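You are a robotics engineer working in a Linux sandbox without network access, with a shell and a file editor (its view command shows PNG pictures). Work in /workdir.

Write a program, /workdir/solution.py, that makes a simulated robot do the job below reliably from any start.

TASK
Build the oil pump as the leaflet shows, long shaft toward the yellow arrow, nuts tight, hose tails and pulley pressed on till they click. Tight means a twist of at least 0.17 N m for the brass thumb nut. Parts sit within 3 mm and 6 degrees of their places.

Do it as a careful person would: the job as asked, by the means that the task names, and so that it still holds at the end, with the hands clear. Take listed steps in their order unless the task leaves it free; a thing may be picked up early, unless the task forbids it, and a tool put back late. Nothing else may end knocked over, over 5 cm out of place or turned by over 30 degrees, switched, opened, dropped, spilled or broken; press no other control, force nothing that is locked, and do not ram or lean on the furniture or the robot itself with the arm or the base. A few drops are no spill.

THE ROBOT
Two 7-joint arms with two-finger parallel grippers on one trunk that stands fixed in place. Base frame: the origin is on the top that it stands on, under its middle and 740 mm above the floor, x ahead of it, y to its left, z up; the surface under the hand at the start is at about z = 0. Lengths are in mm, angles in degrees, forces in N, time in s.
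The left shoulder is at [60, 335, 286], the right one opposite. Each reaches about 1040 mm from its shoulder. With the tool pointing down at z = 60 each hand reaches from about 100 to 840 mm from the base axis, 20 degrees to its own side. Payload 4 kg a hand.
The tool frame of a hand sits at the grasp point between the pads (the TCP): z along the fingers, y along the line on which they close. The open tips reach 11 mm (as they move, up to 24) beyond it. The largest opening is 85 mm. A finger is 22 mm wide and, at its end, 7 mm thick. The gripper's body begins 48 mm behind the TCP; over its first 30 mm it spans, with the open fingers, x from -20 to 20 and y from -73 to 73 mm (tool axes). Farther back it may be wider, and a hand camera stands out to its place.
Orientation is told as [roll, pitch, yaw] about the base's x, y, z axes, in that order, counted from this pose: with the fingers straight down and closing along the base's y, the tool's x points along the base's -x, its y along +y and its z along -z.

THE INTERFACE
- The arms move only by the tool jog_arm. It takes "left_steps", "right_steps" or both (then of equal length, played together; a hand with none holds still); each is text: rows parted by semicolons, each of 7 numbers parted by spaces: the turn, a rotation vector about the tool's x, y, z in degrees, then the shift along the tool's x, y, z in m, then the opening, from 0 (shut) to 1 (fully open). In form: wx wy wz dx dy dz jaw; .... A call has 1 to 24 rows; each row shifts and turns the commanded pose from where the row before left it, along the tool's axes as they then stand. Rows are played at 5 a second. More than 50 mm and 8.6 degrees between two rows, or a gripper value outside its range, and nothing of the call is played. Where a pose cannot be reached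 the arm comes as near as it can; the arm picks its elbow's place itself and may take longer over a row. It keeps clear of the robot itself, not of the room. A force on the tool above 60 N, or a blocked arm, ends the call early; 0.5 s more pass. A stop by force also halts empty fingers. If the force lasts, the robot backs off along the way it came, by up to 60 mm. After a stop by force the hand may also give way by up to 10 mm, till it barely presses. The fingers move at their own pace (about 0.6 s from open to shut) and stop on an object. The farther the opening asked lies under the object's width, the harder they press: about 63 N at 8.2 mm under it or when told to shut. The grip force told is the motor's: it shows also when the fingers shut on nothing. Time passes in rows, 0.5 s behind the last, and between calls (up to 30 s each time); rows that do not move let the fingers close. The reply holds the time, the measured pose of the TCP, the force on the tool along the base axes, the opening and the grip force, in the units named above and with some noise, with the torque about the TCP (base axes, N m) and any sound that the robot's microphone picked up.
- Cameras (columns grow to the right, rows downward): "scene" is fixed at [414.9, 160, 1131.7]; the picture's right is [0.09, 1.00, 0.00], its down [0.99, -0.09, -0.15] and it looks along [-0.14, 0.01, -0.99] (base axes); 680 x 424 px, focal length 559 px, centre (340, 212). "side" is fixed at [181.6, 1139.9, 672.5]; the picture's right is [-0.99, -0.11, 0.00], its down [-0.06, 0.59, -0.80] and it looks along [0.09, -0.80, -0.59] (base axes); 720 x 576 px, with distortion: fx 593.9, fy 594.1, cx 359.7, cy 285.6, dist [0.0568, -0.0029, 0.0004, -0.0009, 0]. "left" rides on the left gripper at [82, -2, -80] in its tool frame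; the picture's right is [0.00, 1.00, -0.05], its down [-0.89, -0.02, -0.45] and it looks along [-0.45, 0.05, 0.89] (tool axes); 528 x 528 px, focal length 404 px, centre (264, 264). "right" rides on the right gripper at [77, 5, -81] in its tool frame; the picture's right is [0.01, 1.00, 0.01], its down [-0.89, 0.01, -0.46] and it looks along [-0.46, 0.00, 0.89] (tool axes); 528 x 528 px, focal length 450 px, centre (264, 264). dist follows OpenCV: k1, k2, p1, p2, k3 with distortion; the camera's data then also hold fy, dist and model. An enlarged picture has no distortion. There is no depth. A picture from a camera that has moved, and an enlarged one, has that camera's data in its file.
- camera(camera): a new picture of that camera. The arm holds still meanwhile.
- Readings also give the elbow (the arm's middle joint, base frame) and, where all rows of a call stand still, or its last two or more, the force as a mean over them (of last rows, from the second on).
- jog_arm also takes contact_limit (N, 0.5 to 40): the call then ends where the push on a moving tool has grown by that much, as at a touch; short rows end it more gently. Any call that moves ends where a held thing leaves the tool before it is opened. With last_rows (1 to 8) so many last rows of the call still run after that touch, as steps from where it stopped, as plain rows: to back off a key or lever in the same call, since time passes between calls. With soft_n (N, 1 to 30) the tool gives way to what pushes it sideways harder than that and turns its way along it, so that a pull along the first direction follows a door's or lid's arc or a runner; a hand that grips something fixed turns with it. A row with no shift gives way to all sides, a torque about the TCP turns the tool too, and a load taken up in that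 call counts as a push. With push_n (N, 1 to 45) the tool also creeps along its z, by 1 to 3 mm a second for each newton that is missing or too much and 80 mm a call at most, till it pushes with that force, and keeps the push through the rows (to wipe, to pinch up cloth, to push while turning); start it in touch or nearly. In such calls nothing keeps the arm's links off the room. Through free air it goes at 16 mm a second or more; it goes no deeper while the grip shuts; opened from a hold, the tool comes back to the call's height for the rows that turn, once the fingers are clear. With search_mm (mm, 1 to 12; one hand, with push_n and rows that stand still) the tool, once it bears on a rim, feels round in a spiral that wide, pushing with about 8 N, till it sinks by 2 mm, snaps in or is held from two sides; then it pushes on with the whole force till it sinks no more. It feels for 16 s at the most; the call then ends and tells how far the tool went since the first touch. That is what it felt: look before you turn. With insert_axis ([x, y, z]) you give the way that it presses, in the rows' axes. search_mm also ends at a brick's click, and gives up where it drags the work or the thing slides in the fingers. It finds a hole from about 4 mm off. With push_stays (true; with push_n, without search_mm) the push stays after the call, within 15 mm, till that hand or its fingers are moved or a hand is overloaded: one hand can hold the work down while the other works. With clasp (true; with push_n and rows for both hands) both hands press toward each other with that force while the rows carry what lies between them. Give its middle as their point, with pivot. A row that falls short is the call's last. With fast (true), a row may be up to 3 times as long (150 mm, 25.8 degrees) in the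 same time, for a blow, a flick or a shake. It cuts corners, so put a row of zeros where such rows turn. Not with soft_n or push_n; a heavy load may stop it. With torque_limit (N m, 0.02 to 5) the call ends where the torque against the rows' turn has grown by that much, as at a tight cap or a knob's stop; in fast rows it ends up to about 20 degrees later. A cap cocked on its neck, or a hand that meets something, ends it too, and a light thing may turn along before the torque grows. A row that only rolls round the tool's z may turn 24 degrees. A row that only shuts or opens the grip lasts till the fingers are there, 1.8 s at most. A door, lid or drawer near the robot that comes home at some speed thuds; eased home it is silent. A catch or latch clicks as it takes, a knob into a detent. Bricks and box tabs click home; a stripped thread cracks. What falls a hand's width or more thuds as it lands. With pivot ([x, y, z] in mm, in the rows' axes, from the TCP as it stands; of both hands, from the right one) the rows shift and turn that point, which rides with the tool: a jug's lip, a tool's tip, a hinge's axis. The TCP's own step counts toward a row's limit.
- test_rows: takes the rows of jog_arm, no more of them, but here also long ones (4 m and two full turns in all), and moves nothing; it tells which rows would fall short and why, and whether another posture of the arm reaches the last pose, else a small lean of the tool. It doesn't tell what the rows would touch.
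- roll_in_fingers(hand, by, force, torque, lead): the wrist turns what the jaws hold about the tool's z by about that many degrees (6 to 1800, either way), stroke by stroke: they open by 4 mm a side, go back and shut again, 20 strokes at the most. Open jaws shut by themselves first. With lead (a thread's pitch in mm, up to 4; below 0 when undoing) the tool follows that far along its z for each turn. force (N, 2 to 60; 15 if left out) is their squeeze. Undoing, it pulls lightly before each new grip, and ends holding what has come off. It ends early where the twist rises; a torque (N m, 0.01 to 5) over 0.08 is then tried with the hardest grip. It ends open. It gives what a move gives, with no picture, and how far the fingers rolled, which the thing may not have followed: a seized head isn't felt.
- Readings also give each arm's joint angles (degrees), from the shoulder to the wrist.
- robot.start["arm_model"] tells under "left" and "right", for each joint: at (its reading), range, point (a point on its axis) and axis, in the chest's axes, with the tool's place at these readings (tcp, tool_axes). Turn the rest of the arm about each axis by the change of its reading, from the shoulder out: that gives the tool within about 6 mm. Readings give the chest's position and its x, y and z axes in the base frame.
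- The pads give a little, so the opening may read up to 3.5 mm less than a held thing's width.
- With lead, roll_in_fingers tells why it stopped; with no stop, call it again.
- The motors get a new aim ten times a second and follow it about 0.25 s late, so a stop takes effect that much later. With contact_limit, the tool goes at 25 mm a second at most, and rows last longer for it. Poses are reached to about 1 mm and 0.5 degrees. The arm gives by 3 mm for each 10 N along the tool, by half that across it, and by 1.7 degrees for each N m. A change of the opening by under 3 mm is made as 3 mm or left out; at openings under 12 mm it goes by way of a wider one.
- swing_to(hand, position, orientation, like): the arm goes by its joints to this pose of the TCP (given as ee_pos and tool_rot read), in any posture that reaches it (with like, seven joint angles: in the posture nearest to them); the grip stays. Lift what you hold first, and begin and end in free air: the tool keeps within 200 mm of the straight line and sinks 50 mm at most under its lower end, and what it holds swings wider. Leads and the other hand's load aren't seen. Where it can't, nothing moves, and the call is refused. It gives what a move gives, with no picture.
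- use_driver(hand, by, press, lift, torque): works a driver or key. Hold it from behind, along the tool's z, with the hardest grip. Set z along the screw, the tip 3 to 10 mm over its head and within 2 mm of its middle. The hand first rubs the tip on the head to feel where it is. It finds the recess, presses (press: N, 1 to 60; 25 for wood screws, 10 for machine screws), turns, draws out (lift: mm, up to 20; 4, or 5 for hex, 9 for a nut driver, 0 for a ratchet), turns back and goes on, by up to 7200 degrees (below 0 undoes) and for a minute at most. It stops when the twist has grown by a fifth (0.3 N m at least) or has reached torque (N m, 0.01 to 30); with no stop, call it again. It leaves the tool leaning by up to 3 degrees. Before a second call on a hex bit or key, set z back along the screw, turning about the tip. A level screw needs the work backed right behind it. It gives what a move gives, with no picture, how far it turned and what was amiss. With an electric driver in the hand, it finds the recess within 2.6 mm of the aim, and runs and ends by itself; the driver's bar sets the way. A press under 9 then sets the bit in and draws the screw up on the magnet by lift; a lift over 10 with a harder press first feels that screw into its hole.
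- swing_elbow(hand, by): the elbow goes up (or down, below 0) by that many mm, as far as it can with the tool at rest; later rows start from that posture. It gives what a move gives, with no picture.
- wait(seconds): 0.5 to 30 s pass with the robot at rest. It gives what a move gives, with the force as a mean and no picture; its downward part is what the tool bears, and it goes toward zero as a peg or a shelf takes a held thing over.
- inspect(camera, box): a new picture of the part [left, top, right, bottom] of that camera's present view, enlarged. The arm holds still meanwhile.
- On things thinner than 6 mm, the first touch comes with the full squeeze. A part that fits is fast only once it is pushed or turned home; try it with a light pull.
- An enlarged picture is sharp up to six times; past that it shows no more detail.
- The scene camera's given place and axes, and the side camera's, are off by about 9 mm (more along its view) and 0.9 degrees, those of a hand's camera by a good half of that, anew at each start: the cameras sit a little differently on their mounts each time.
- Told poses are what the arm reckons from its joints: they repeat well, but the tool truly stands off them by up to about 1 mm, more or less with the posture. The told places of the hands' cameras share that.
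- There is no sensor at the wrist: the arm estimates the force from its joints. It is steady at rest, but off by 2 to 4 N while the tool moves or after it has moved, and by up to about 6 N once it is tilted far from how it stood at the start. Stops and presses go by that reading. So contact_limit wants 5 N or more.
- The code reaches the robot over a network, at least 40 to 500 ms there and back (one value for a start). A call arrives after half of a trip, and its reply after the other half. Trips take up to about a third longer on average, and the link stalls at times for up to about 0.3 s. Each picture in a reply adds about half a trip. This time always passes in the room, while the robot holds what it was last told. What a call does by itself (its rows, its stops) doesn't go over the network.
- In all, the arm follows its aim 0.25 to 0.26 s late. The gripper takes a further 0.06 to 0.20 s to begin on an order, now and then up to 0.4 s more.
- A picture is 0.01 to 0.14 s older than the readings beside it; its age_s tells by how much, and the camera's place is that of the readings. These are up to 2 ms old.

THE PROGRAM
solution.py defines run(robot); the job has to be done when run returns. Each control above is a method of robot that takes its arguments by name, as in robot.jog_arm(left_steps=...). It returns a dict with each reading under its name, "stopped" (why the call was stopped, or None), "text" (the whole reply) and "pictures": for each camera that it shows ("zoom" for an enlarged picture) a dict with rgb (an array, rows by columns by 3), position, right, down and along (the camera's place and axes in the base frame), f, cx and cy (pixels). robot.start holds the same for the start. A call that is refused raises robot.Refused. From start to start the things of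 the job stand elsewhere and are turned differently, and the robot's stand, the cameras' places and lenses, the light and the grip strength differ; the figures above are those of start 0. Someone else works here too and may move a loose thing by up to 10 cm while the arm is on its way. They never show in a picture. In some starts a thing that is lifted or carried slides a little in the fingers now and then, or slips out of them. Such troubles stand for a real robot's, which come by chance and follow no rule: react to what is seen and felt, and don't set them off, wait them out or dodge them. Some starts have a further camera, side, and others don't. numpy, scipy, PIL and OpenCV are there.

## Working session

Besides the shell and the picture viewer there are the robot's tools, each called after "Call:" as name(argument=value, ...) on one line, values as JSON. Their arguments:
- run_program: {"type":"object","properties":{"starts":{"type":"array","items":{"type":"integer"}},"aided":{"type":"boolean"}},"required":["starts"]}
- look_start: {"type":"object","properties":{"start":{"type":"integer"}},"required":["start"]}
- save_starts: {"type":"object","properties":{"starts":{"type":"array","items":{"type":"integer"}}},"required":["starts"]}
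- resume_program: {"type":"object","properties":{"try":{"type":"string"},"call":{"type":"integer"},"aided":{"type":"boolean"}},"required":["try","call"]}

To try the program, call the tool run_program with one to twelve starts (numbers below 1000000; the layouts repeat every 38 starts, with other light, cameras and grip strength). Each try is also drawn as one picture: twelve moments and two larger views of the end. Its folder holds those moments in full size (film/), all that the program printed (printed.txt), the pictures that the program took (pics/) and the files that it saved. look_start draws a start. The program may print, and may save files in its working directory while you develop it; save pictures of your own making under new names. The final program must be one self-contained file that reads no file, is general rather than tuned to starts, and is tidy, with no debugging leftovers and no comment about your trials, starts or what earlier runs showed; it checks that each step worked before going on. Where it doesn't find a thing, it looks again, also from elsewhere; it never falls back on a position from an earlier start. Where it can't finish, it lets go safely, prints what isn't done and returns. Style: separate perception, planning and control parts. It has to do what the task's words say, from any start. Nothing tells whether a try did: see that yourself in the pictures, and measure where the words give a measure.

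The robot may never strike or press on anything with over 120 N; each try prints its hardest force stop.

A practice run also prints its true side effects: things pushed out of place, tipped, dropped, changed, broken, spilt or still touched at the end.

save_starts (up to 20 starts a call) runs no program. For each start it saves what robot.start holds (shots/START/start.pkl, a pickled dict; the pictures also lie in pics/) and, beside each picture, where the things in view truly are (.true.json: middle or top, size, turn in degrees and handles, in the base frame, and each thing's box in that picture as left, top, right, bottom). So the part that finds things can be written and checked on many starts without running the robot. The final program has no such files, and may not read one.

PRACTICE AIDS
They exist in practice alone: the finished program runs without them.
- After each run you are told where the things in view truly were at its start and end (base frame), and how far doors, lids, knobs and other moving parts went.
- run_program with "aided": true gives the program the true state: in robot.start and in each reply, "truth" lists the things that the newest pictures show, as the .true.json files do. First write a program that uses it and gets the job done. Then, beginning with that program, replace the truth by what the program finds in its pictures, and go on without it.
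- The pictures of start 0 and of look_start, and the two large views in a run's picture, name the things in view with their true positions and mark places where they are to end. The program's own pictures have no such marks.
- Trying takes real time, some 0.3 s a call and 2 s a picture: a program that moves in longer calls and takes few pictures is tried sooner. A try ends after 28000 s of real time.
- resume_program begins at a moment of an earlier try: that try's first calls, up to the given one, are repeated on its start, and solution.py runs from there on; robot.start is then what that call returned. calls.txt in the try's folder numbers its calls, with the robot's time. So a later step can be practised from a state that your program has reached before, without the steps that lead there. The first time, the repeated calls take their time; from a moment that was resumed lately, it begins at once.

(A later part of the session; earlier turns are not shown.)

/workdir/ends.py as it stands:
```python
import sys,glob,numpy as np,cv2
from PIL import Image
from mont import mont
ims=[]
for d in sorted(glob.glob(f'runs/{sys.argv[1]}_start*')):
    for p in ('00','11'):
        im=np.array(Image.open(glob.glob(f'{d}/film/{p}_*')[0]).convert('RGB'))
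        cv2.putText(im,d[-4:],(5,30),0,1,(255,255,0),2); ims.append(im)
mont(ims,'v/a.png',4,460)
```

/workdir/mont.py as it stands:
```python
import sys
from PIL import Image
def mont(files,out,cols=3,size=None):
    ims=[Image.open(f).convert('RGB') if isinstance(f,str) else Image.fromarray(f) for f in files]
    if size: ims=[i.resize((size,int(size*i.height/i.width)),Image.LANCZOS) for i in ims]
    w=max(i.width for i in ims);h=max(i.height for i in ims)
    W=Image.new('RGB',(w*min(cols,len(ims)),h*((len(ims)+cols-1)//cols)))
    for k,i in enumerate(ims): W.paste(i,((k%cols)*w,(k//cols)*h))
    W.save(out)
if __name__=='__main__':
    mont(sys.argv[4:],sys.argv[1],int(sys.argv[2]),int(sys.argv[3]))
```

View /workdir/v/a.png

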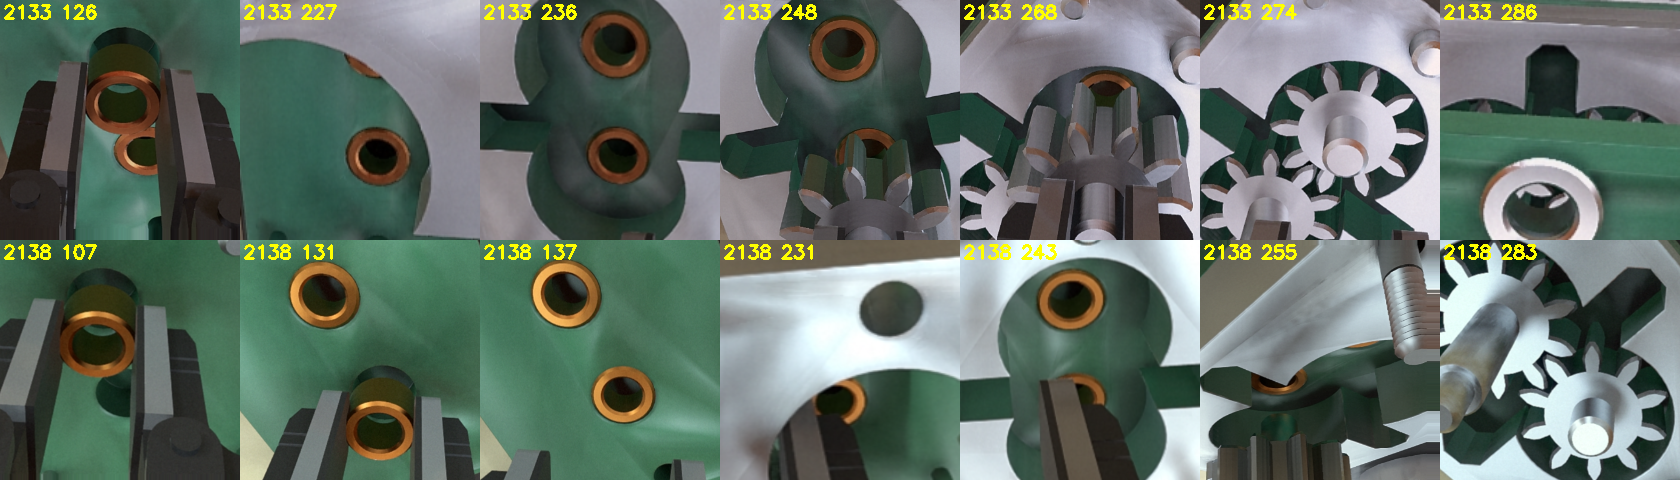

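Call:
run_program(starts=[2166,2177,2182,2184,2185,2191,2196,2198,2200,2202])

```text
start 2166: the program ran to its end; ended at 1517 s after 716 calls; force stops 0; side effects: none; picture: runs/048_start2166/film.png
truly, at the start (base frame, mm): gear case middle [236.0, 511.0, 9.0], turned 77.0 degrees; pump cover middle [427.0, 705.0, 12.0], turned 178.0 degrees; long shaft gear middle [203.0, 253.0, 41.0], turned -104.0 degrees; short shaft gear middle [460.0, 197.0, 22.0], turned 170.0 degrees; bronze bush middle [463.0, 261.0, 6.0], turned 67.0 degrees; dowel pin middle [183.0, -30.0, 25.0], turned -155.0 degrees; bronze bush middle [241.0, -139.0, 6.0], turned 43.0 degrees; dowel pin middle [209.0, -64.0, 25.0], turned 145.0 degrees; hose tail middle [358.0, -102.0, 8.0], turned 176.0 degrees; hose tail middle [419.0, 297.0, 8.0], turned 66.0 degrees; brass thumb nut middle [393.0, 534.0, 10.0], turned 127.0 degrees; brass thumb nut middle [275.0, 712.0, 10.0], turned -44.0 degrees; brass thumb nut middle [345.0, 394.0, 10.0], turned -16.0 degrees; brass thumb nut middle [357.0, 457.0, 10.0], turned -18.0 degrees; belt pulley middle [392.0, 90.0, 7.0], turned -16.0 degrees; oil pump leaflet middle [621.0, 132.0, 129.0], turned -102.0 degrees
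truly, at the end (base frame, mm): gear case middle [328.0, 269.0, 42.0], turned 83.0 degrees; pump cover middle [328.0, 269.0, 64.0], turned -97.0 degrees; long shaft gear middle [330.0, 286.0, 61.0], turned -126.0 degrees; short shaft gear middle [326.0, 252.0, 42.0], turned -157.0 degrees; bronze bush middle [330.0, 286.0, 25.0], turned 116.0 degrees; dowel pin middle [322.0, 220.0, 39.0], turned 168.0 degrees; bronze bush middle [326.0, 252.0, 25.0], turned 51.0 degrees; dowel pin middle [335.0, 318.0, 39.0], turned -26.0 degrees; hose tail middle [298.0, 272.0, 74.0], turned -97.0 degrees; hose tail middle [358.0, 265.0, 74.0], turned -97.0 degrees; brass thumb nut middle [302.0, 320.0, 71.0], turned -65.0 degrees; brass thumb nut middle [355.0, 218.0, 71.0], turned 15.0 degrees; brass thumb nut middle [291.0, 226.0, 71.0], turned 59.0 degrees; brass thumb nut middle [366.0, 312.0, 71.0], turned 103.0 degrees; belt pulley middle [330.0, 286.0, 98.0], turned 97.0 degrees; jerrycan cap middle [527.0, -323.0, 190.0], turned -59.0 degrees
Trying again: the pump cover had been mistaken.
Trying again: the pump cover was not gripped.
The oil pump is built.

start 2177: the program ran to its end; ended at 1622 s after 662 calls; force stops 0; side effects: none; picture: runs/048_start2177/film.png
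truly, at the start (base frame, mm): gear case middle [415.0, 270.0, 1.0], turned 88.0 degrees; pump cover middle [106.0, 173.0, 4.0], turned -177.0 degrees; long shaft gear middle [442.0, -15.0, 33.0], turned 46.0 degrees; short shaft gear middle [194.0, 47.0, 14.0], turned -95.0 degrees; bronze bush middle [440.0, 180.0, -2.0], turned -138.0 degrees; dowel pin middle [261.0, -304.0, 17.0], turned -14.0 degrees; bronze bush middle [264.0, -47.0, 6.0], turned -101.0 degrees; dowel pin middle [255.0, -346.0, 17.0], turned -107.0 degrees; hose tail middle [401.0, -204.0, 0.0], turned 55.0 degrees; hose tail middle [366.0, -114.0, 7.0], turned 175.0 degrees; brass thumb nut middle [263.0, 218.0, 2.0], turned 121.0 degrees; brass thumb nut middle [197.0, -59.0, 2.0], turned -135.0 degrees; brass thumb nut middle [378.0, -341.0, 2.0], turned 154.0 degrees; brass thumb nut middle [378.0, 148.0, 2.0], turned -69.0 degrees; belt pulley middle [137.0, -203.0, -1.0], turned 47.0 degrees; oil pump leaflet middle [636.0, 64.0, 122.0], turned -92.0 degrees
truly, at the end (base frame, mm): gear case middle [317.0, -39.0, 33.0], turned 88.0 degrees; pump cover middle [317.0, -39.0, 55.0], turned -92.0 degrees; long shaft gear middle [318.0, -22.0, 52.0], turned 165.0 degrees; short shaft gear middle [316.0, -56.0, 33.0], turned -79.0 degrees; bronze bush middle [316.0, -56.0, 17.0], turned 25.0 degrees; dowel pin middle [319.0, 10.0, 31.0], turned -58.0 degrees; bronze bush middle [318.0, -22.0, 17.0], turned 27.0 degrees; dowel pin middle [315.0, -88.0, 31.0], turned -171.0 degrees; hose tail middle [287.0, -38.0, 65.0], turned 179.0 degrees; hose tail middle [347.0, -40.0, 65.0], turned 72.0 degrees; brass thumb nut middle [351.0, 7.0, 62.0], turned 162.0 degrees; brass thumb nut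 middle [287.0, 10.0, 62.0], turned -132.0 degrees; brass thumb nut middle [347.0, -87.0, 62.0], turned 95.0 degrees; brass thumb nut middle [283.0, -84.0, 62.0], turned -42.0 degrees; belt pulley middle [318.0, -22.0, 89.0], turned -31.0 degrees; jerrycan cap middle [629.0, -609.0, 182.0], turned -14.0 degrees
The oil pump is built.

start 2182: the program ran to its end; ended at 1484 s after 678 calls; force stops 0; side effects: none; picture: runs/048_start2182/film.png
truly, at the start (base frame, mm): gear case middle [63.0, 145.0, 2.0], turned 22.0 degrees; pump cover middle [334.0, 194.0, 5.0], turned 175.0 degrees; long shaft gear middle [104.0, 31.0, 33.0], turned -104.0 degrees; short shaft gear middle [378.0, -106.0, 14.0], turned 85.0 degrees; bronze bush middle [90.0, -127.0, -1.0], turned 159.0 degrees; dowel pin middle [194.0, -283.0, 18.0], turned -100.0 degrees; bronze bush middle [373.0, 61.0, -1.0], turned -172.0 degrees; dowel pin middle [189.0, -325.0, 18.0], turned -163.0 degrees; hose tail middle [93.0, -208.0, 0.0], turned -80.0 degrees; hose tail middle [360.0, -290.0, 0.0], turned -93.0 degrees; brass thumb nut middle [201.0, 178.0, 2.0], turned 42.0 degrees; brass thumb nut middle [175.0, 19.0, 2.0], turned -54.0 degrees; brass thumb nut middle [160.0, 375.0, 2.0], turned 80.0 degrees; brass thumb nut middle [409.0, 295.0, 2.0], turned -162.0 degrees; belt pulley middle [338.0, -363.0, 0.0], turned -12.0 degrees; oil pump leaflet middle [546.0, -63.0, 122.0], turned -86.0 degrees
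truly, at the end (base frame, mm): gear case middle [257.0, -11.0, 34.0], turned -96.0 degrees; pump cover middle [257.0, -12.0, 56.0], turned -96.0 degrees; long shaft gear middle [258.0, 6.0, 53.0], turned -65.0 degrees; short shaft gear middle [255.0, -28.0, 34.0], turned 179.0 degrees; bronze bush middle [255.0, -28.0, 18.0], turned 97.0 degrees; dowel pin middle [262.0, 37.0, 31.0], turned -151.0 degrees; bronze bush middle [259.0, 5.0, 18.0], turned 70.0 degrees; dowel pin middle [252.0, -60.0, 31.0], turned -95.0 degrees; hose tail middle [287.0, -15.0, 66.0], turned -66.0 degrees; hose tail middle [227.0, -9.0, 66.0], turned 159.0 degrees; brass thumb nut middle [284.0, -62.0, 63.0], turned 46.0 degrees; brass thumb nut middle [293.0, 32.0, 63.0], turned -155.0 degrees; brass thumb nut middle [220.0, -55.0, 63.0], turned 6.0 degrees; brass thumb nut middle [230.0, 38.0, 63.0], turned 74.0 degrees; belt pulley middle [258.0, 6.0, 90.0], turned 118.0 degrees; jerrycan cap middle [493.0, -577.0, 183.0], turned -83.0 degrees
The oil pump is built.

start 2184: the program ran to its end; ended at 1622 s after 662 calls; force stops 0; side effects: none; picture: runs/048_start2184/film.png
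truly, at the start (base frame, mm): gear case middle [353.0, -232.0, 1.0], turned 44.0 degrees; pump cover middle [162.0, 138.0, 4.0], turned 141.0 degrees; long shaft gear middle [662.0, -180.0, 33.0], turned 83.0 degrees; short shaft gear middle [565.0, -11.0, 14.0], turned 124.0 degrees; bronze bush middle [487.0, 87.0, -2.0], turned 155.0 degrees; dowel pin middle [767.0, -121.0, 17.0], turned -6.0 degrees; bronze bush middle [768.0, -283.0, -2.0], turned -9.0 degrees; dowel pin middle [809.0, -126.0, 17.0], turned -6.0 degrees; hose tail middle [699.0, 70.0, 0.0], turned 72.0 degrees; hose tail middle [455.0, -218.0, 0.0], turned 73.0 degrees; brass thumb nut middle [268.0, -78.0, 2.0], turned 109.0 degrees; brass thumb nut middle [269.0, 72.0, 2.0], turned -67.0 degrees; brass thumb nut middle [50.0, -115.0, 2.0], turned 158.0 degrees; brass thumb nut middle [221.0, -224.0, 2.0], turned 127.0 degrees; belt pulley middle [865.0, -310.0, -1.0], turned -46.0 degrees; oil pump leaflet middle [526.0, 231.0, 119.0], turned -9.0 degrees
truly, at the end (base frame, mm): gear case middle [476.0, -69.0, 34.0], turned -7.0 degrees; pump cover middle [476.0, -70.0, 55.0], turned -7.0 degrees; long shaft gear middle [459.0, -68.0, 52.0], turned 76.0 degrees; short shaft gear middle [492.0, -71.0, 33.0], turned 145.0 degrees; bronze bush middle [492.0, -71.0, 17.0], turned -75.0 degrees; dowel pin middle [427.0, -64.0, 31.0], turned -42.0 degrees; bronze bush middle [459.0, -68.0, 17.0], turned -33.0 degrees; dowel pin middle [524.0, -75.0, 31.0], turned 18.0 degrees; hose tail middle [479.0, -40.0, 65.0], turned 159.0 degrees; hose tail middle [472.0, -100.0, 65.0], turned -156.0 degrees; brass thumb nut middle [526.0, -43.0, 63.0], turned -66.0 degrees; brass thumb nut middle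 [425.0, -96.0, 63.0], turned 152.0 degrees; brass thumb nut middle [519.0, -107.0, 63.0], turned -47.0 degrees; brass thumb nut middle [432.0, -33.0, 63.0], turned -84.0 degrees; belt pulley middle [459.0, -68.0, 90.0], turned -82.0 degrees; oil pump leaflet middle [526.0, 231.0, 119.0], turned -9.0 degrees
The oil pump is built.

start 2185: the program ran to its end; ended at 1541 s after 705 calls; force stops 0; side effects: none; picture: runs/048_start2185/film.png
truly, at the start (base frame, mm): gear case middle [227.0, 182.0, 2.0], turned 18.0 degrees; pump cover middle [441.0, -3.0, 5.0], turned 1.0 degrees; long shaft gear middle [306.0, -147.0, 41.0], turned 78.0 degrees; short shaft gear middle [197.0, -211.0, 14.0], turned 2.0 degrees; bronze bush middle [322.0, -295.0, 7.0], turned -46.0 degrees; dowel pin middle [268.0, -519.0, 18.0], turned -7.0 degrees; bronze bush middle [372.0, 128.0, -1.0], turned 101.0 degrees; dowel pin middle [259.0, -560.0, 18.0], turned 152.0 degrees; hose tail middle [290.0, 44.0, 1.0], turned -78.0 degrees; hose tail middle [177.0, -269.0, 1.0], turned 132.0 degrees; brass thumb nut middle [260.0, -291.0, 3.0], turned 44.0 degrees; brass thumb nut middle [469.0, -304.0, 3.0], turned -21.0 degrees; brass thumb nut middle [394.0, 196.0, 3.0], turned 105.0 degrees; brass thumb nut middle [398.0, -150.0, 3.0], turned -81.0 degrees; belt pulley middle [457.0, -426.0, 0.0], turned -109.0 degrees; oil pump leaflet middle [621.0, -282.0, 116.0], turned -88.0 degrees
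truly, at the end (base frame, mm): gear case middle [329.0, -225.0, 34.0], turned 93.0 degrees; pump cover middle [329.0, -226.0, 56.0], turned -87.0 degrees; long shaft gear middle [329.0, -209.0, 53.0], turned 94.0 degrees; short shaft gear middle [330.0, -242.0, 34.0], turned -1.0 degrees; bronze bush middle [330.0, -242.0, 18.0], turned -11.0 degrees; dowel pin middle [332.0, -274.0, 31.0], turned 86.0 degrees; bronze bush middle [329.0, -209.0, 18.0], turned -162.0 degrees; dowel pin middle [326.0, -177.0, 31.0], turned -161.0 degrees; hose tail middle [299.0, -227.0, 66.0], turned 168.0 degrees; hose tail middle [359.0, -224.0, 66.0], turned -132.0 degrees; brass thumb nut middle [364.0, -270.0, 63.0], turned 25.0 degrees; brass thumb nut middle [358.0, -177.0, 63.0], turned -105.0 degrees; brass thumb nut middle [295.0, -181.0, 63.0], turned 61.0 degrees; brass thumb nut middle [300.0, -274.0, 63.0], turned 175.0 degrees; belt pulley middle [329.0, -209.0, 90.0], turned 13.0 degrees; parts block middle [300.0, -484.0, 1.0], turned -103.0 degrees
Trying again: the brass thumb nut slipped out of the fingers.
The oil pump is built.

start 2191: the program ran to its end; ended at 1456 s after 640 calls; force stops 0; side effects: none; picture: runs/048_start2191/film.png
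truly, at the start (base frame, mm): gear case middle [66.0, 149.0, 7.0], turned -20.0 degrees; pump cover middle [347.0, 273.0, 10.0], turned -100.0 degrees; long shaft gear middle [406.0, -59.0, 39.0], turned -157.0 degrees; short shaft gear middle [344.0, 67.0, 19.0], turned 155.0 degrees; bronze bush middle [159.0, 134.0, 4.0], turned 124.0 degrees; dowel pin middle [238.0, -253.0, 23.0], turned -46.0 degrees; bronze bush middle [262.0, 510.0, 4.0], turned -113.0 degrees; dowel pin middle [236.0, -297.0, 23.0], turned -114.0 degrees; hose tail middle [79.0, -54.0, 5.0], turned -86.0 degrees; hose tail middle [331.0, -10.0, 13.0], turned 159.0 degrees; brass thumb nut middle [244.0, 338.0, 7.0], turned 31.0 degrees; brass thumb nut middle [382.0, 177.0, 7.0], turned 23.0 degrees; brass thumb nut middle [235.0, 405.0, 7.0], turned -122.0 degrees; brass thumb nut middle [407.0, -265.0, 7.0], turned -125.0 degrees; belt pulley middle [187.0, -397.0, 5.0], turned -108.0 degrees; oil pump leaflet middle [602.0, -22.0, 126.0], turned -69.0 degrees
truly, at the end (base frame, mm): gear case middle [279.0, 60.0, 40.0], turned 93.0 degrees; pump cover middle [279.0, 60.0, 62.0], turned -87.0 degrees; long shaft gear middle [278.0, 78.0, 59.0], turned 176.0 degrees; short shaft gear middle [280.0, 43.0, 40.0], turned 27.0 degrees; bronze bush middle [278.0, 78.0, 23.0], turned -175.0 degrees; dowel pin middle [276.0, 110.0, 37.0], turned -58.0 degrees; bronze bush middle [280.0, 43.0, 23.0], turned -70.0 degrees; dowel pin middle [282.0, 10.0, 37.0], turned -170.0 degrees; hose tail middle [249.0, 59.0, 72.0], turned -41.0 degrees; hose tail middle [310.0, 62.0, 72.0], turned 63.0 degrees; brass thumb nut middle [309.0, 110.0, 69.0], turned -163.0 degrees; brass thumb nut middle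 [314.0, 14.0, 69.0], turned 147.0 degrees; brass thumb nut middle [249.0, 10.0, 69.0], turned 14.0 degrees; brass thumb nut middle [244.0, 106.0, 69.0], turned -175.0 degrees; belt pulley middle [278.0, 78.0, 97.0], turned -119.0 degrees; jerrycan cap middle [674.0, -444.0, 187.0], turned -117.0 degrees
The oil pump is built.

start 2196: the program ran to its end; ended at 1601 s after 676 calls; force stops 0; side effects: none; picture: runs/048_start2196/film.png
truly, at the start (base frame, mm): gear case middle [63.0, 154.0, 1.0], turned 56.0 degrees; pump cover middle [378.0, 227.0, 4.0], turned -72.0 degrees; long shaft gear middle [238.0, 20.0, 33.0], turned 84.0 degrees; short shaft gear middle [209.0, -105.0, 13.0], turned 21.0 degrees; bronze bush middle [349.0, 345.0, -2.0], turned 39.0 degrees; dowel pin middle [328.0, -290.0, 17.0], turned 14.0 degrees; bronze bush middle [449.0, 342.0, -2.0], turned 152.0 degrees; dowel pin middle [322.0, -333.0, 17.0], turned 67.0 degrees; hose tail middle [444.0, 65.0, -1.0], turned 101.0 degrees; hose tail middle [456.0, -260.0, -1.0], turned -69.0 degrees; brass thumb nut middle [201.0, 396.0, 1.0], turned 163.0 degrees; brass thumb nut middle [594.0, -304.0, 1.0], turned 112.0 degrees; brass thumb nut middle [255.0, 175.0, 1.0], turned -13.0 degrees; brass thumb nut middle [225.0, 69.0, 1.0], turned -165.0 degrees; belt pulley middle [424.0, -56.0, -1.0], turned -84.0 degrees; oil pump leaflet middle [593.0, -42.0, 119.0], turned -92.0 degrees
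truly, at the end (base frame, mm): gear case middle [304.0, 13.0, 34.0], turned 91.0 degrees; pump cover middle [304.0, 12.0, 56.0], turned -89.0 degrees; long shaft gear middle [303.0, 30.0, 53.0], turned -35.0 degrees; short shaft gear middle [304.0, -5.0, 34.0], turned -16.0 degrees; bronze bush middle [304.0, -5.0, 17.0], turned -67.0 degrees; dowel pin middle [302.0, 63.0, 31.0], turned 61.0 degrees; bronze bush middle [303.0, 30.0, 17.0], turned 80.0 degrees; dowel pin middle [305.0, -38.0, 31.0], turned 108.0 degrees; hose tail middle [335.0, 13.0, 66.0], turned -74.0 degrees; hose tail middle [273.0, 12.0, 66.0], turned -63.0 degrees; brass thumb nut middle [335.0, 62.0, 64.0], turned -101.0 degrees; brass thumb nut middle [272.0, -37.0, 64.0], turned -44.0 degrees; brass thumb nut middle [337.0, -35.0, 64.0], turned 158.0 degrees; brass thumb nut middle [269.0, 60.0, 64.0], turned 75.0 degrees; belt pulley middle [303.0, 30.0, 91.0], turned 37.0 degrees; jerrycan cap middle [645.0, -554.0, 181.0], turned -14.0 degrees
Trying again: the dowel pin slipped out of the fingers.
The oil pump is built.

start 2198: the program ran to its end; ended at 1429 s after 655 calls; force stops 0; side effects: none; picture: runs/048_start2198/film.png
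truly, at the start (base frame, mm): gear case middle [309.0, 282.0, 7.0], turned 176.0 degrees; pump cover middle [164.0, 144.0, 10.0], turned -172.0 degrees; long shaft gear middle [321.0, -161.0, 48.0], turned -145.0 degrees; short shaft gear middle [538.0, -416.0, 20.0], turned 50.0 degrees; bronze bush middle [361.0, -469.0, 4.0], turned 70.0 degrees; dowel pin middle [251.0, -375.0, 24.0], turned -18.0 degrees; bronze bush middle [446.0, -95.0, 4.0], turned 70.0 degrees; dowel pin middle [243.0, -418.0, 24.0], turned -10.0 degrees; hose tail middle [159.0, -261.0, 6.0], turned 58.0 degrees; hose tail middle [417.0, -391.0, 6.0], turned -54.0 degrees; brass thumb nut middle [211.0, -16.0, 8.0], turned -93.0 degrees; brass thumb nut middle [248.0, 44.0, 8.0], turned -144.0 degrees; brass thumb nut middle [321.0, 365.0, 8.0], turned -88.0 degrees; brass thumb nut middle [174.0, 280.0, 8.0], turned -53.0 degrees; belt pulley middle [421.0, -178.0, 5.0], turned 101.0 degrees; oil pump leaflet middle [617.0, -106.0, 123.0], turned -97.0 degrees
truly, at the end (base frame, mm): gear case middle [300.0, -66.0, 41.0], turned -84.0 degrees; pump cover middle [300.0, -66.0, 63.0], turned -84.0 degrees; long shaft gear middle [298.0, -48.0, 60.0], turned -125.0 degrees; short shaft gear middle [302.0, -83.0, 41.0], turned 154.0 degrees; bronze bush middle [298.0, -49.0, 24.0], turned 48.0 degrees; dowel pin middle [295.0, -16.0, 38.0], turned 62.0 degrees; bronze bush middle [302.0, -84.0, 24.0], turned 5.0 degrees; dowel pin middle [305.0, -117.0, 38.0], turned 26.0 degrees; hose tail middle [269.0, -69.0, 73.0], turned 36.0 degrees; hose tail middle [331.0, -63.0, 73.0], turned 65.0 degrees; brass thumb nut middle [262.0, -21.0, 71.0], turned 174.0 degrees; brass thumb nut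 middle [328.0, -15.0, 71.0], turned 137.0 degrees; brass thumb nut middle [338.0, -112.0, 71.0], turned -156.0 degrees; brass thumb nut middle [272.0, -118.0, 71.0], turned -112.0 degrees; belt pulley middle [298.0, -48.0, 99.0], turned 121.0 degrees; jerrycan cap middle [629.0, -638.0, 188.0], turned -88.0 degrees
Trying again: the short shaft gear was not gripped.
The oil pump is built.

start 2200: the program ran to its end; ended at 1451 s after 664 calls; force stops 0; side effects: none; picture: runs/048_start2200/film.png
truly, at the start (base frame, mm): gear case middle [458.0, -162.0, 1.0], turned -116.0 degrees; pump cover middle [282.0, -233.0, 4.0], turned 22.0 degrees; long shaft gear middle [427.0, 112.0, 34.0], turned 165.0 degrees; short shaft gear middle [928.0, -184.0, 14.0], turned 72.0 degrees; bronze bush middle [830.0, 115.0, -2.0], turned 145.0 degrees; dowel pin middle [817.0, -30.0, 18.0], turned 4.0 degrees; bronze bush middle [697.0, 150.0, -2.0], turned -3.0 degrees; dowel pin middle [862.0, -27.0, 18.0], turned 4.0 degrees; hose tail middle [524.0, 134.0, 0.0], turned 1.0 degrees; hose tail middle [658.0, -177.0, 0.0], turned 84.0 degrees; brass thumb nut middle [484.0, 54.0, 2.0], turned -75.0 degrees; brass thumb nut middle [285.0, 191.0, 2.0], turned 38.0 degrees; brass thumb nut middle [281.0, 137.0, 2.0], turned 113.0 degrees; brass thumb nut middle [129.0, -131.0, 2.0], turned -48.0 degrees; belt pulley middle [628.0, 149.0, -1.0], turned -120.0 degrees; oil pump leaflet middle [536.0, 313.0, 126.0], turned 2.0 degrees
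truly, at the end (base frame, mm): gear case middle [521.0, -10.0, 35.0], turned -175.0 degrees; pump cover middle [521.0, -10.0, 58.0], turned 5.0 degrees; long shaft gear middle [503.0, -12.0, 55.0], turned -175.0 degrees; short shaft gear middle [539.0, -8.0, 35.0], turned -157.0 degrees; bronze bush middle [538.0, -8.0, 18.0], turned 133.0 degrees; dowel pin middle [469.0, -14.0, 32.0], turned 39.0 degrees; bronze bush middle [503.0, -11.0, 18.0], turned 120.0 degrees; dowel pin middle [572.0, -6.0, 32.0], turned 8.0 degrees; hose tail middle [518.0, 22.0, 69.0], turned 170.0 degrees; hose tail middle [524.0, -42.0, 69.0], turned -145.0 degrees; brass thumb nut middle [468.0, 20.0, 66.0], turned -150.0 degrees; brass thumb nut middle [573.0, -40.0, 66.0], turned 78.0 degrees; brass thumb nut middle [473.0, -47.0, 66.0], turned 165.0 degrees; brass thumb nut middle [567.0, 28.0, 66.0], turned 97.0 degrees; belt pulley middle [503.0, -12.0, 94.0], turned -131.0 degrees; oil pump leaflet middle [536.0, 313.0, 126.0], turned 2.0 degrees
Trying again: the gear case was not gripped.
The oil pump is built.

start 2202: the program ran to its end; ended at 1894 s after 799 calls; force stops 0; side effects: none; picture: runs/048_start2202/film.png
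truly, at the start (base frame, mm): gear case middle [95.0, 178.0, 7.0], turned -56.0 degrees; pump cover middle [447.0, 249.0, 10.0], turned -57.0 degrees; long shaft gear middle [289.0, 97.0, 46.0], turned -20.0 degrees; short shaft gear middle [374.0, -402.0, 19.0], turned -95.0 degrees; bronze bush middle [364.0, -218.0, 4.0], turned -109.0 degrees; dowel pin middle [240.0, -278.0, 23.0], turned -19.0 degrees; bronze bush middle [338.0, -158.0, 4.0], turned -167.0 degrees; dowel pin middle [238.0, -321.0, 23.0], turned -132.0 degrees; hose tail middle [441.0, -51.0, 5.0], turned 26.0 degrees; hose tail middle [141.0, -337.0, 5.0], turned 37.0 degrees; brass thumb nut middle [183.0, -263.0, 7.0], turned 21.0 degrees; brass thumb nut middle [358.0, 473.0, 7.0], turned -66.0 degrees; brass thumb nut middle [446.0, 116.0, 7.0], turned -10.0 degrees; brass thumb nut middle [223.0, 147.0, 7.0], turned -50.0 degrees; belt pulley middle [376.0, 128.0, 5.0], turned -31.0 degrees; oil pump leaflet middle [602.0, -110.0, 138.0], turned -95.0 degrees
truly, at the end (base frame, mm): gear case middle [296.0, 14.0, 39.0], turned -92.0 degrees; pump cover middle [296.0, 14.0, 62.0], turned -92.0 degrees; long shaft gear middle [296.0, 31.0, 59.0], turned -52.0 degrees; short shaft gear middle [295.0, -3.0, 39.0], turned -41.0 degrees; bronze bush middle [295.0, -4.0, 23.0], turned 146.0 degrees; dowel pin middle [297.0, 64.0, 36.0], turned -64.0 degrees; bronze bush middle [296.0, 31.0, 23.0], turned -31.0 degrees; dowel pin middle [294.0, -36.0, 36.0], turned -119.0 degrees; hose tail middle [265.0, 15.0, 72.0], turned -46.0 degrees; hose tail middle [326.0, 13.0, 72.0], turned 43.0 degrees; brass thumb nut middle [262.0, -33.0, 69.0], turned -82.0 degrees; brass thumb nut middle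 [327.0, -35.0, 69.0], turned -164.0 degrees; brass thumb nut middle [330.0, 61.0, 69.0], turned 15.0 degrees; brass thumb nut middle [264.0, 62.0, 69.0], turned -63.0 degrees; belt pulley middle [296.0, 31.0, 96.0], turned -35.0 degrees; small jerrycan middle [589.0, -587.0, 107.0], turned -33.0 degrees
Trying again: the brass thumb nut slipped out of the fingers.
Trying again: the brass thumb nut slipped out of the fingers.
The oil pump is built.
```

```bash
cd /workdir && python3 ends.py 048 && cmp solution.py final_c.py && cmp solution.py runs/048_start2202/solution.py && echo same && sed -n 1,30p solution.py && grep -n "#" solution.py | grep -v "# ====" | cut -c1-150 && grep -n "print(" solution.py
```

```text
same
"""Builds the gear oil pump of the leaflet with two arms.

Units are millimetres, degrees and newtons.  A pose is a 4 x 4 matrix.
Layout of the file: geometry, part models, perception, planning, control, the job.
"""
import contextlib
import copy
import functools
import itertools
from dataclasses import dataclass

import cv2
import numpy as np
from scipy import ndimage
from scipy.optimize import least_squares
from scipy.spatial.transform import Rotation

# ======================================================================================
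# Geometry
# ======================================================================================

X, Y, Z = np.eye(3)
HANDS = ("left", "right")
TOOL_DOWN = np.diag([-1.0, 1.0, -1.0])


def rating(option):
    """The cost or merit at the head of a tuple."""
    return option[0]

19:# Geometry
121:# Models: convex solids and the edges that a camera sees on them
141:        self.edges = np.zeros((0, 6))     # point and tangent
142:        self.cones = np.zeros((0, 5))     # axis x and y, height, radius, slope: round faces, for their outlines
143:        self.planes = np.zeros((0, 4))    # outward normal and offset, solid by solid
144:        self.firsts = []                  # each solid's first plane
145:        self.skin = np.zeros((0, 3))      # the solids' corners
146:        self.rims = []                    # each solid's first corner
249:    lead: float = 0.0         # how much better it suits the pictures than a thing of another kind
290:# The pump's frame: origin in the middle of the base's top face, x toward the yellow arrow.
291:# A loose part's frame: origin in the middle of its underside, z up as it sits in the pump.
300:LEAFLET_WIDTH, LEAFLET_DEPTH, LEAFLET_HEIGHT = 420.0, 192.0, 265.0        # on its stand
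444:    across: tuple = None      # the closing direction; None on a round part
446:    shoulder: float = 0.0     # radius of what sticks out under the floor
453:    period: float             # turn about its axis after which it is the same; 0 if round
454:    reversible: bool          # the same upside down
456:    places: tuple             # where it goes in the pump
457:    home: float               # height of its underside when it is seated
458:    mouth: float              # and when it first meets what guides it
459:    crowns: tuple             # points on its top to press on, in its own frame
460:    fit: str                  # "loose", "tight", "snap" or "thread"
477:# In the leaflet's order.
509:# The tilts at which things come to rest.
586:# Perception
673:            self._smooth = dict(list(self._smooth.items())[-1:])      # keeps two at a time
800:    alike &= np.where(area > 4e4, abs(light) < 0.7, (light > -0.35) & (light < 0.1))      # paper is lighter and bluer
808:    TOP = 500.0           # this high means a wall, or unknown
809:    TALLEST = 300.0       # of things that stand on the bench
1025:PADS = pose(17 * Z)           # their middle, in the tool's frame
1291:    size: float               # of the patch of material that gives one away
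1292:    least_share: float        # of the material in that patch
1293:    lookalikes: tuple         # other things of that colour
1315:        self.backdrop = expanses(unknown, 70 * self.density)      # the leaflet, the floor, a wall
1451:# Planning
1454:COLUMN, UPPER_ARM = 9, 17      # an arm's spheres up to these cover its column, and its upper arm and elbow
1565:ROW_JOINT_DEGREES = 11.0  # a joint that has to turn faster lags, and the elbow strays
1566:HOVER = 90.0              # how far behind a grasp the hand stops to look
1567:LOOK_OUT = 250.0          # the least height above the bench at which it travels while it searches
1661:        self.upset = set()    # kinds of which one may have fallen over
1662:        self.doubts = []      # places where a part was expected and not got
1663:        self.fitted = {}      # (kind, place): pose in the pump's nominal frame
1760:    spheres: tuple            # what the arm sweeps on the way
1761:    crowding: float           # the most that it meets there
1998:    tool: np.ndarray = None   # the tool's pose when it grips
2001:    direct: bool = False      # whether it leads to the part's seat
2022:        self.most_skew = 4 if self.part.fit == "thread" else 80      # of the fingers against the part's axis
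2149:# Control
2167:    body: Body                # in the tool's frame, as the camera sees it
2168:    bias: np.ndarray          # from there to where it truly is
2183:        self.clicked = False      # whether the part in work was heard to click
2185:        self.aim = self.pose      # the commanded pose, from which the tool hangs as on a spring
2190:        self.pump_pose = None     # where this arm reckons the pump to be
2191:        self.shunned = []         # tool poses that did not work
2495:        joined = ndimage.binary_propagation(top, mask=bare)      # a translucent can looks like a piece of bench
2529:# The job
2532:ATTEMPTS = 14             # for each part
2534:NUT_TORQUES = ((6, 9), (0.42, 0.2))       # turns, and the twist then asked: weak pads may slip before the higher one
2542:        self.last_seen = {}   # kind: where one went missing
2721:                print(f"Trying again: {setback}.")
2939:        print("The oil pump is built.")
2941:        print(f"Stopped: {trouble}. Not fitted: {', '.join(job.unfinished())}.")
```

View /workdir/v/a.png

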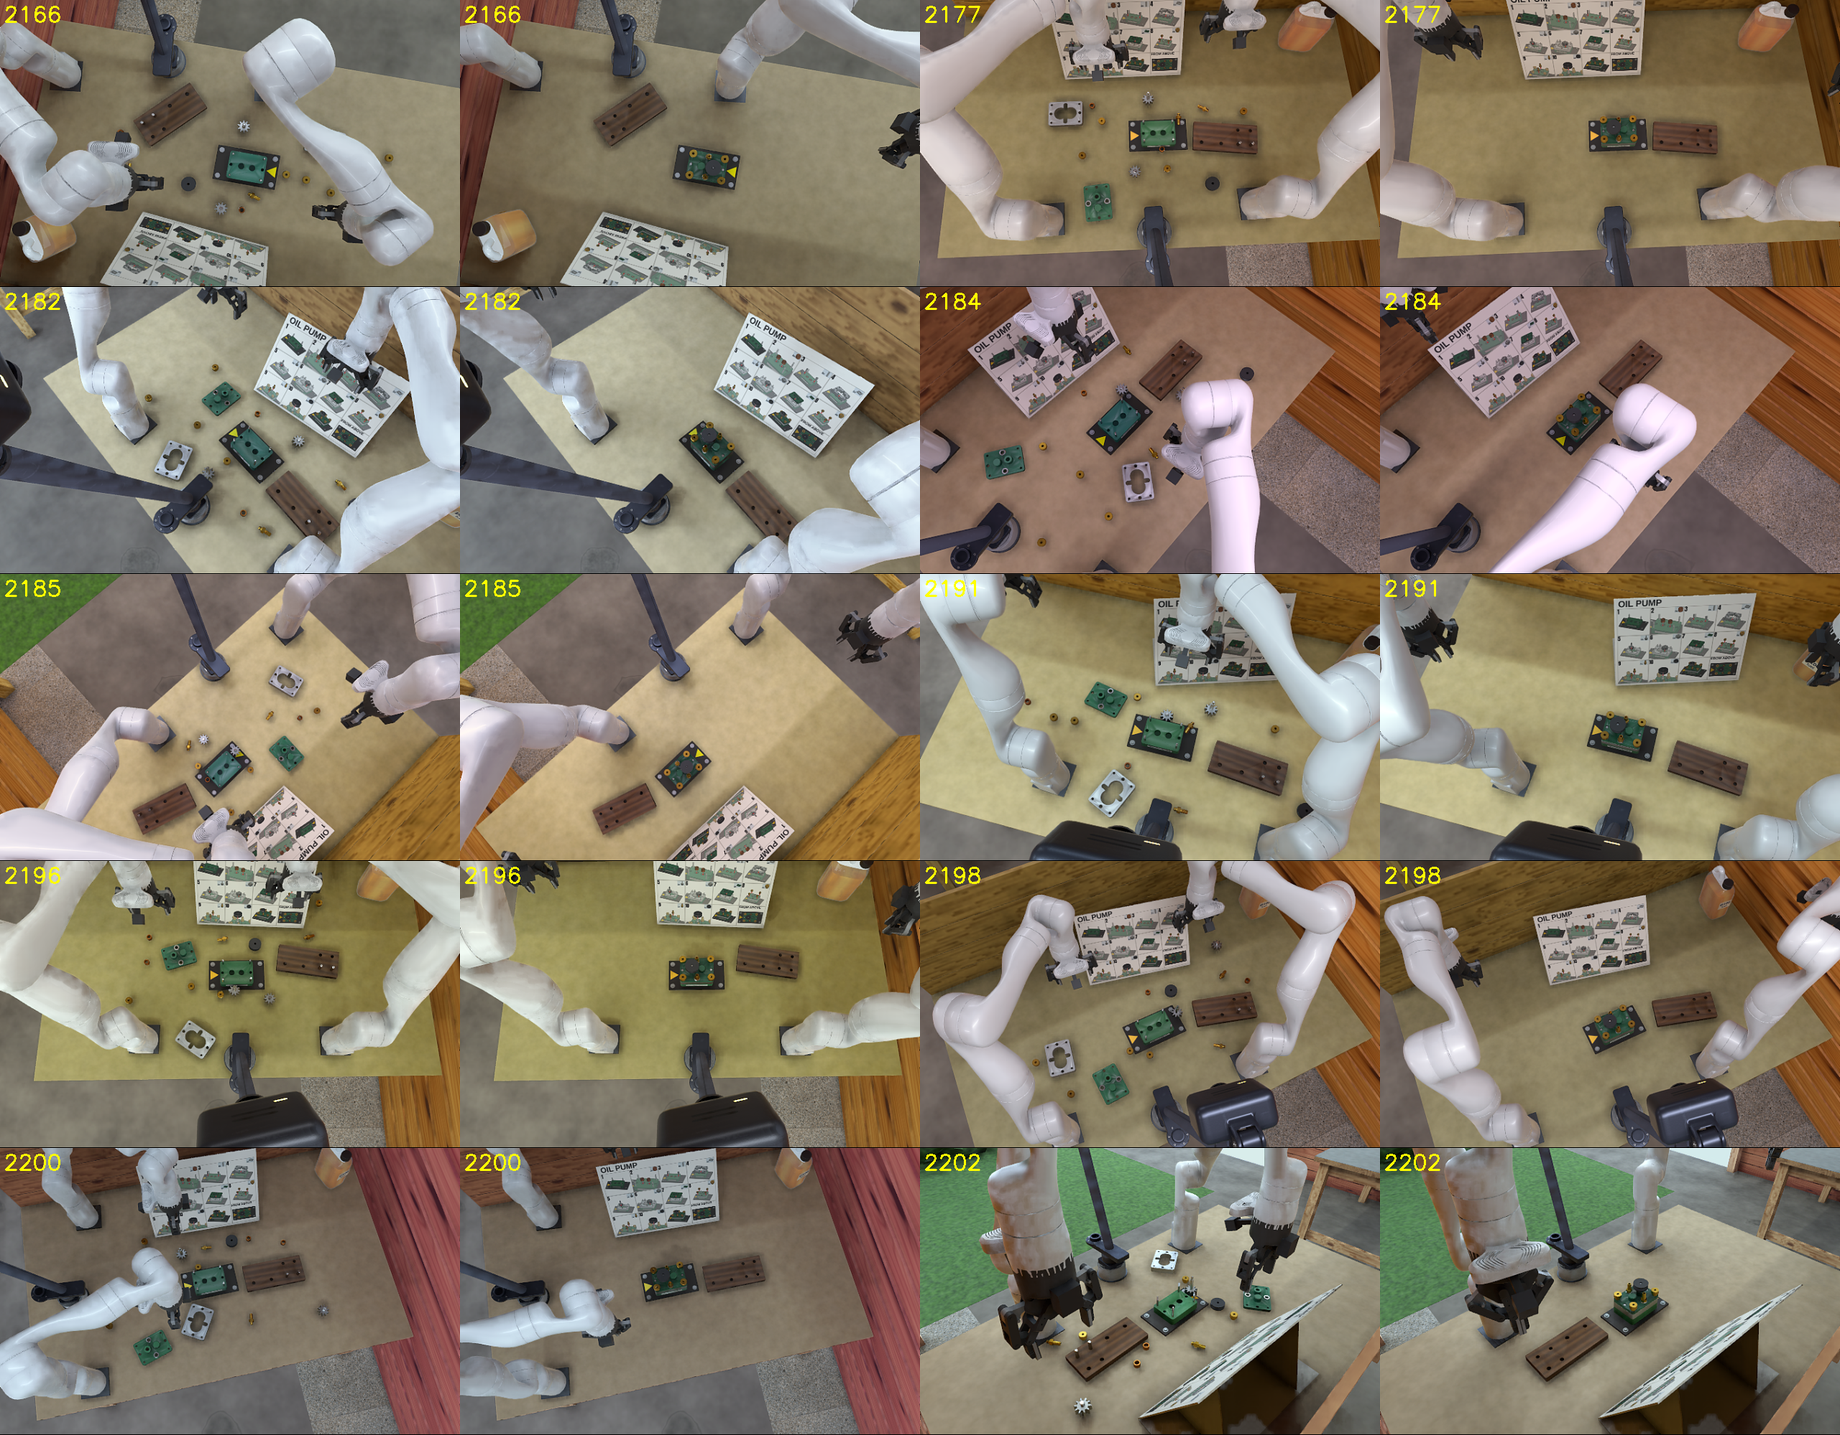

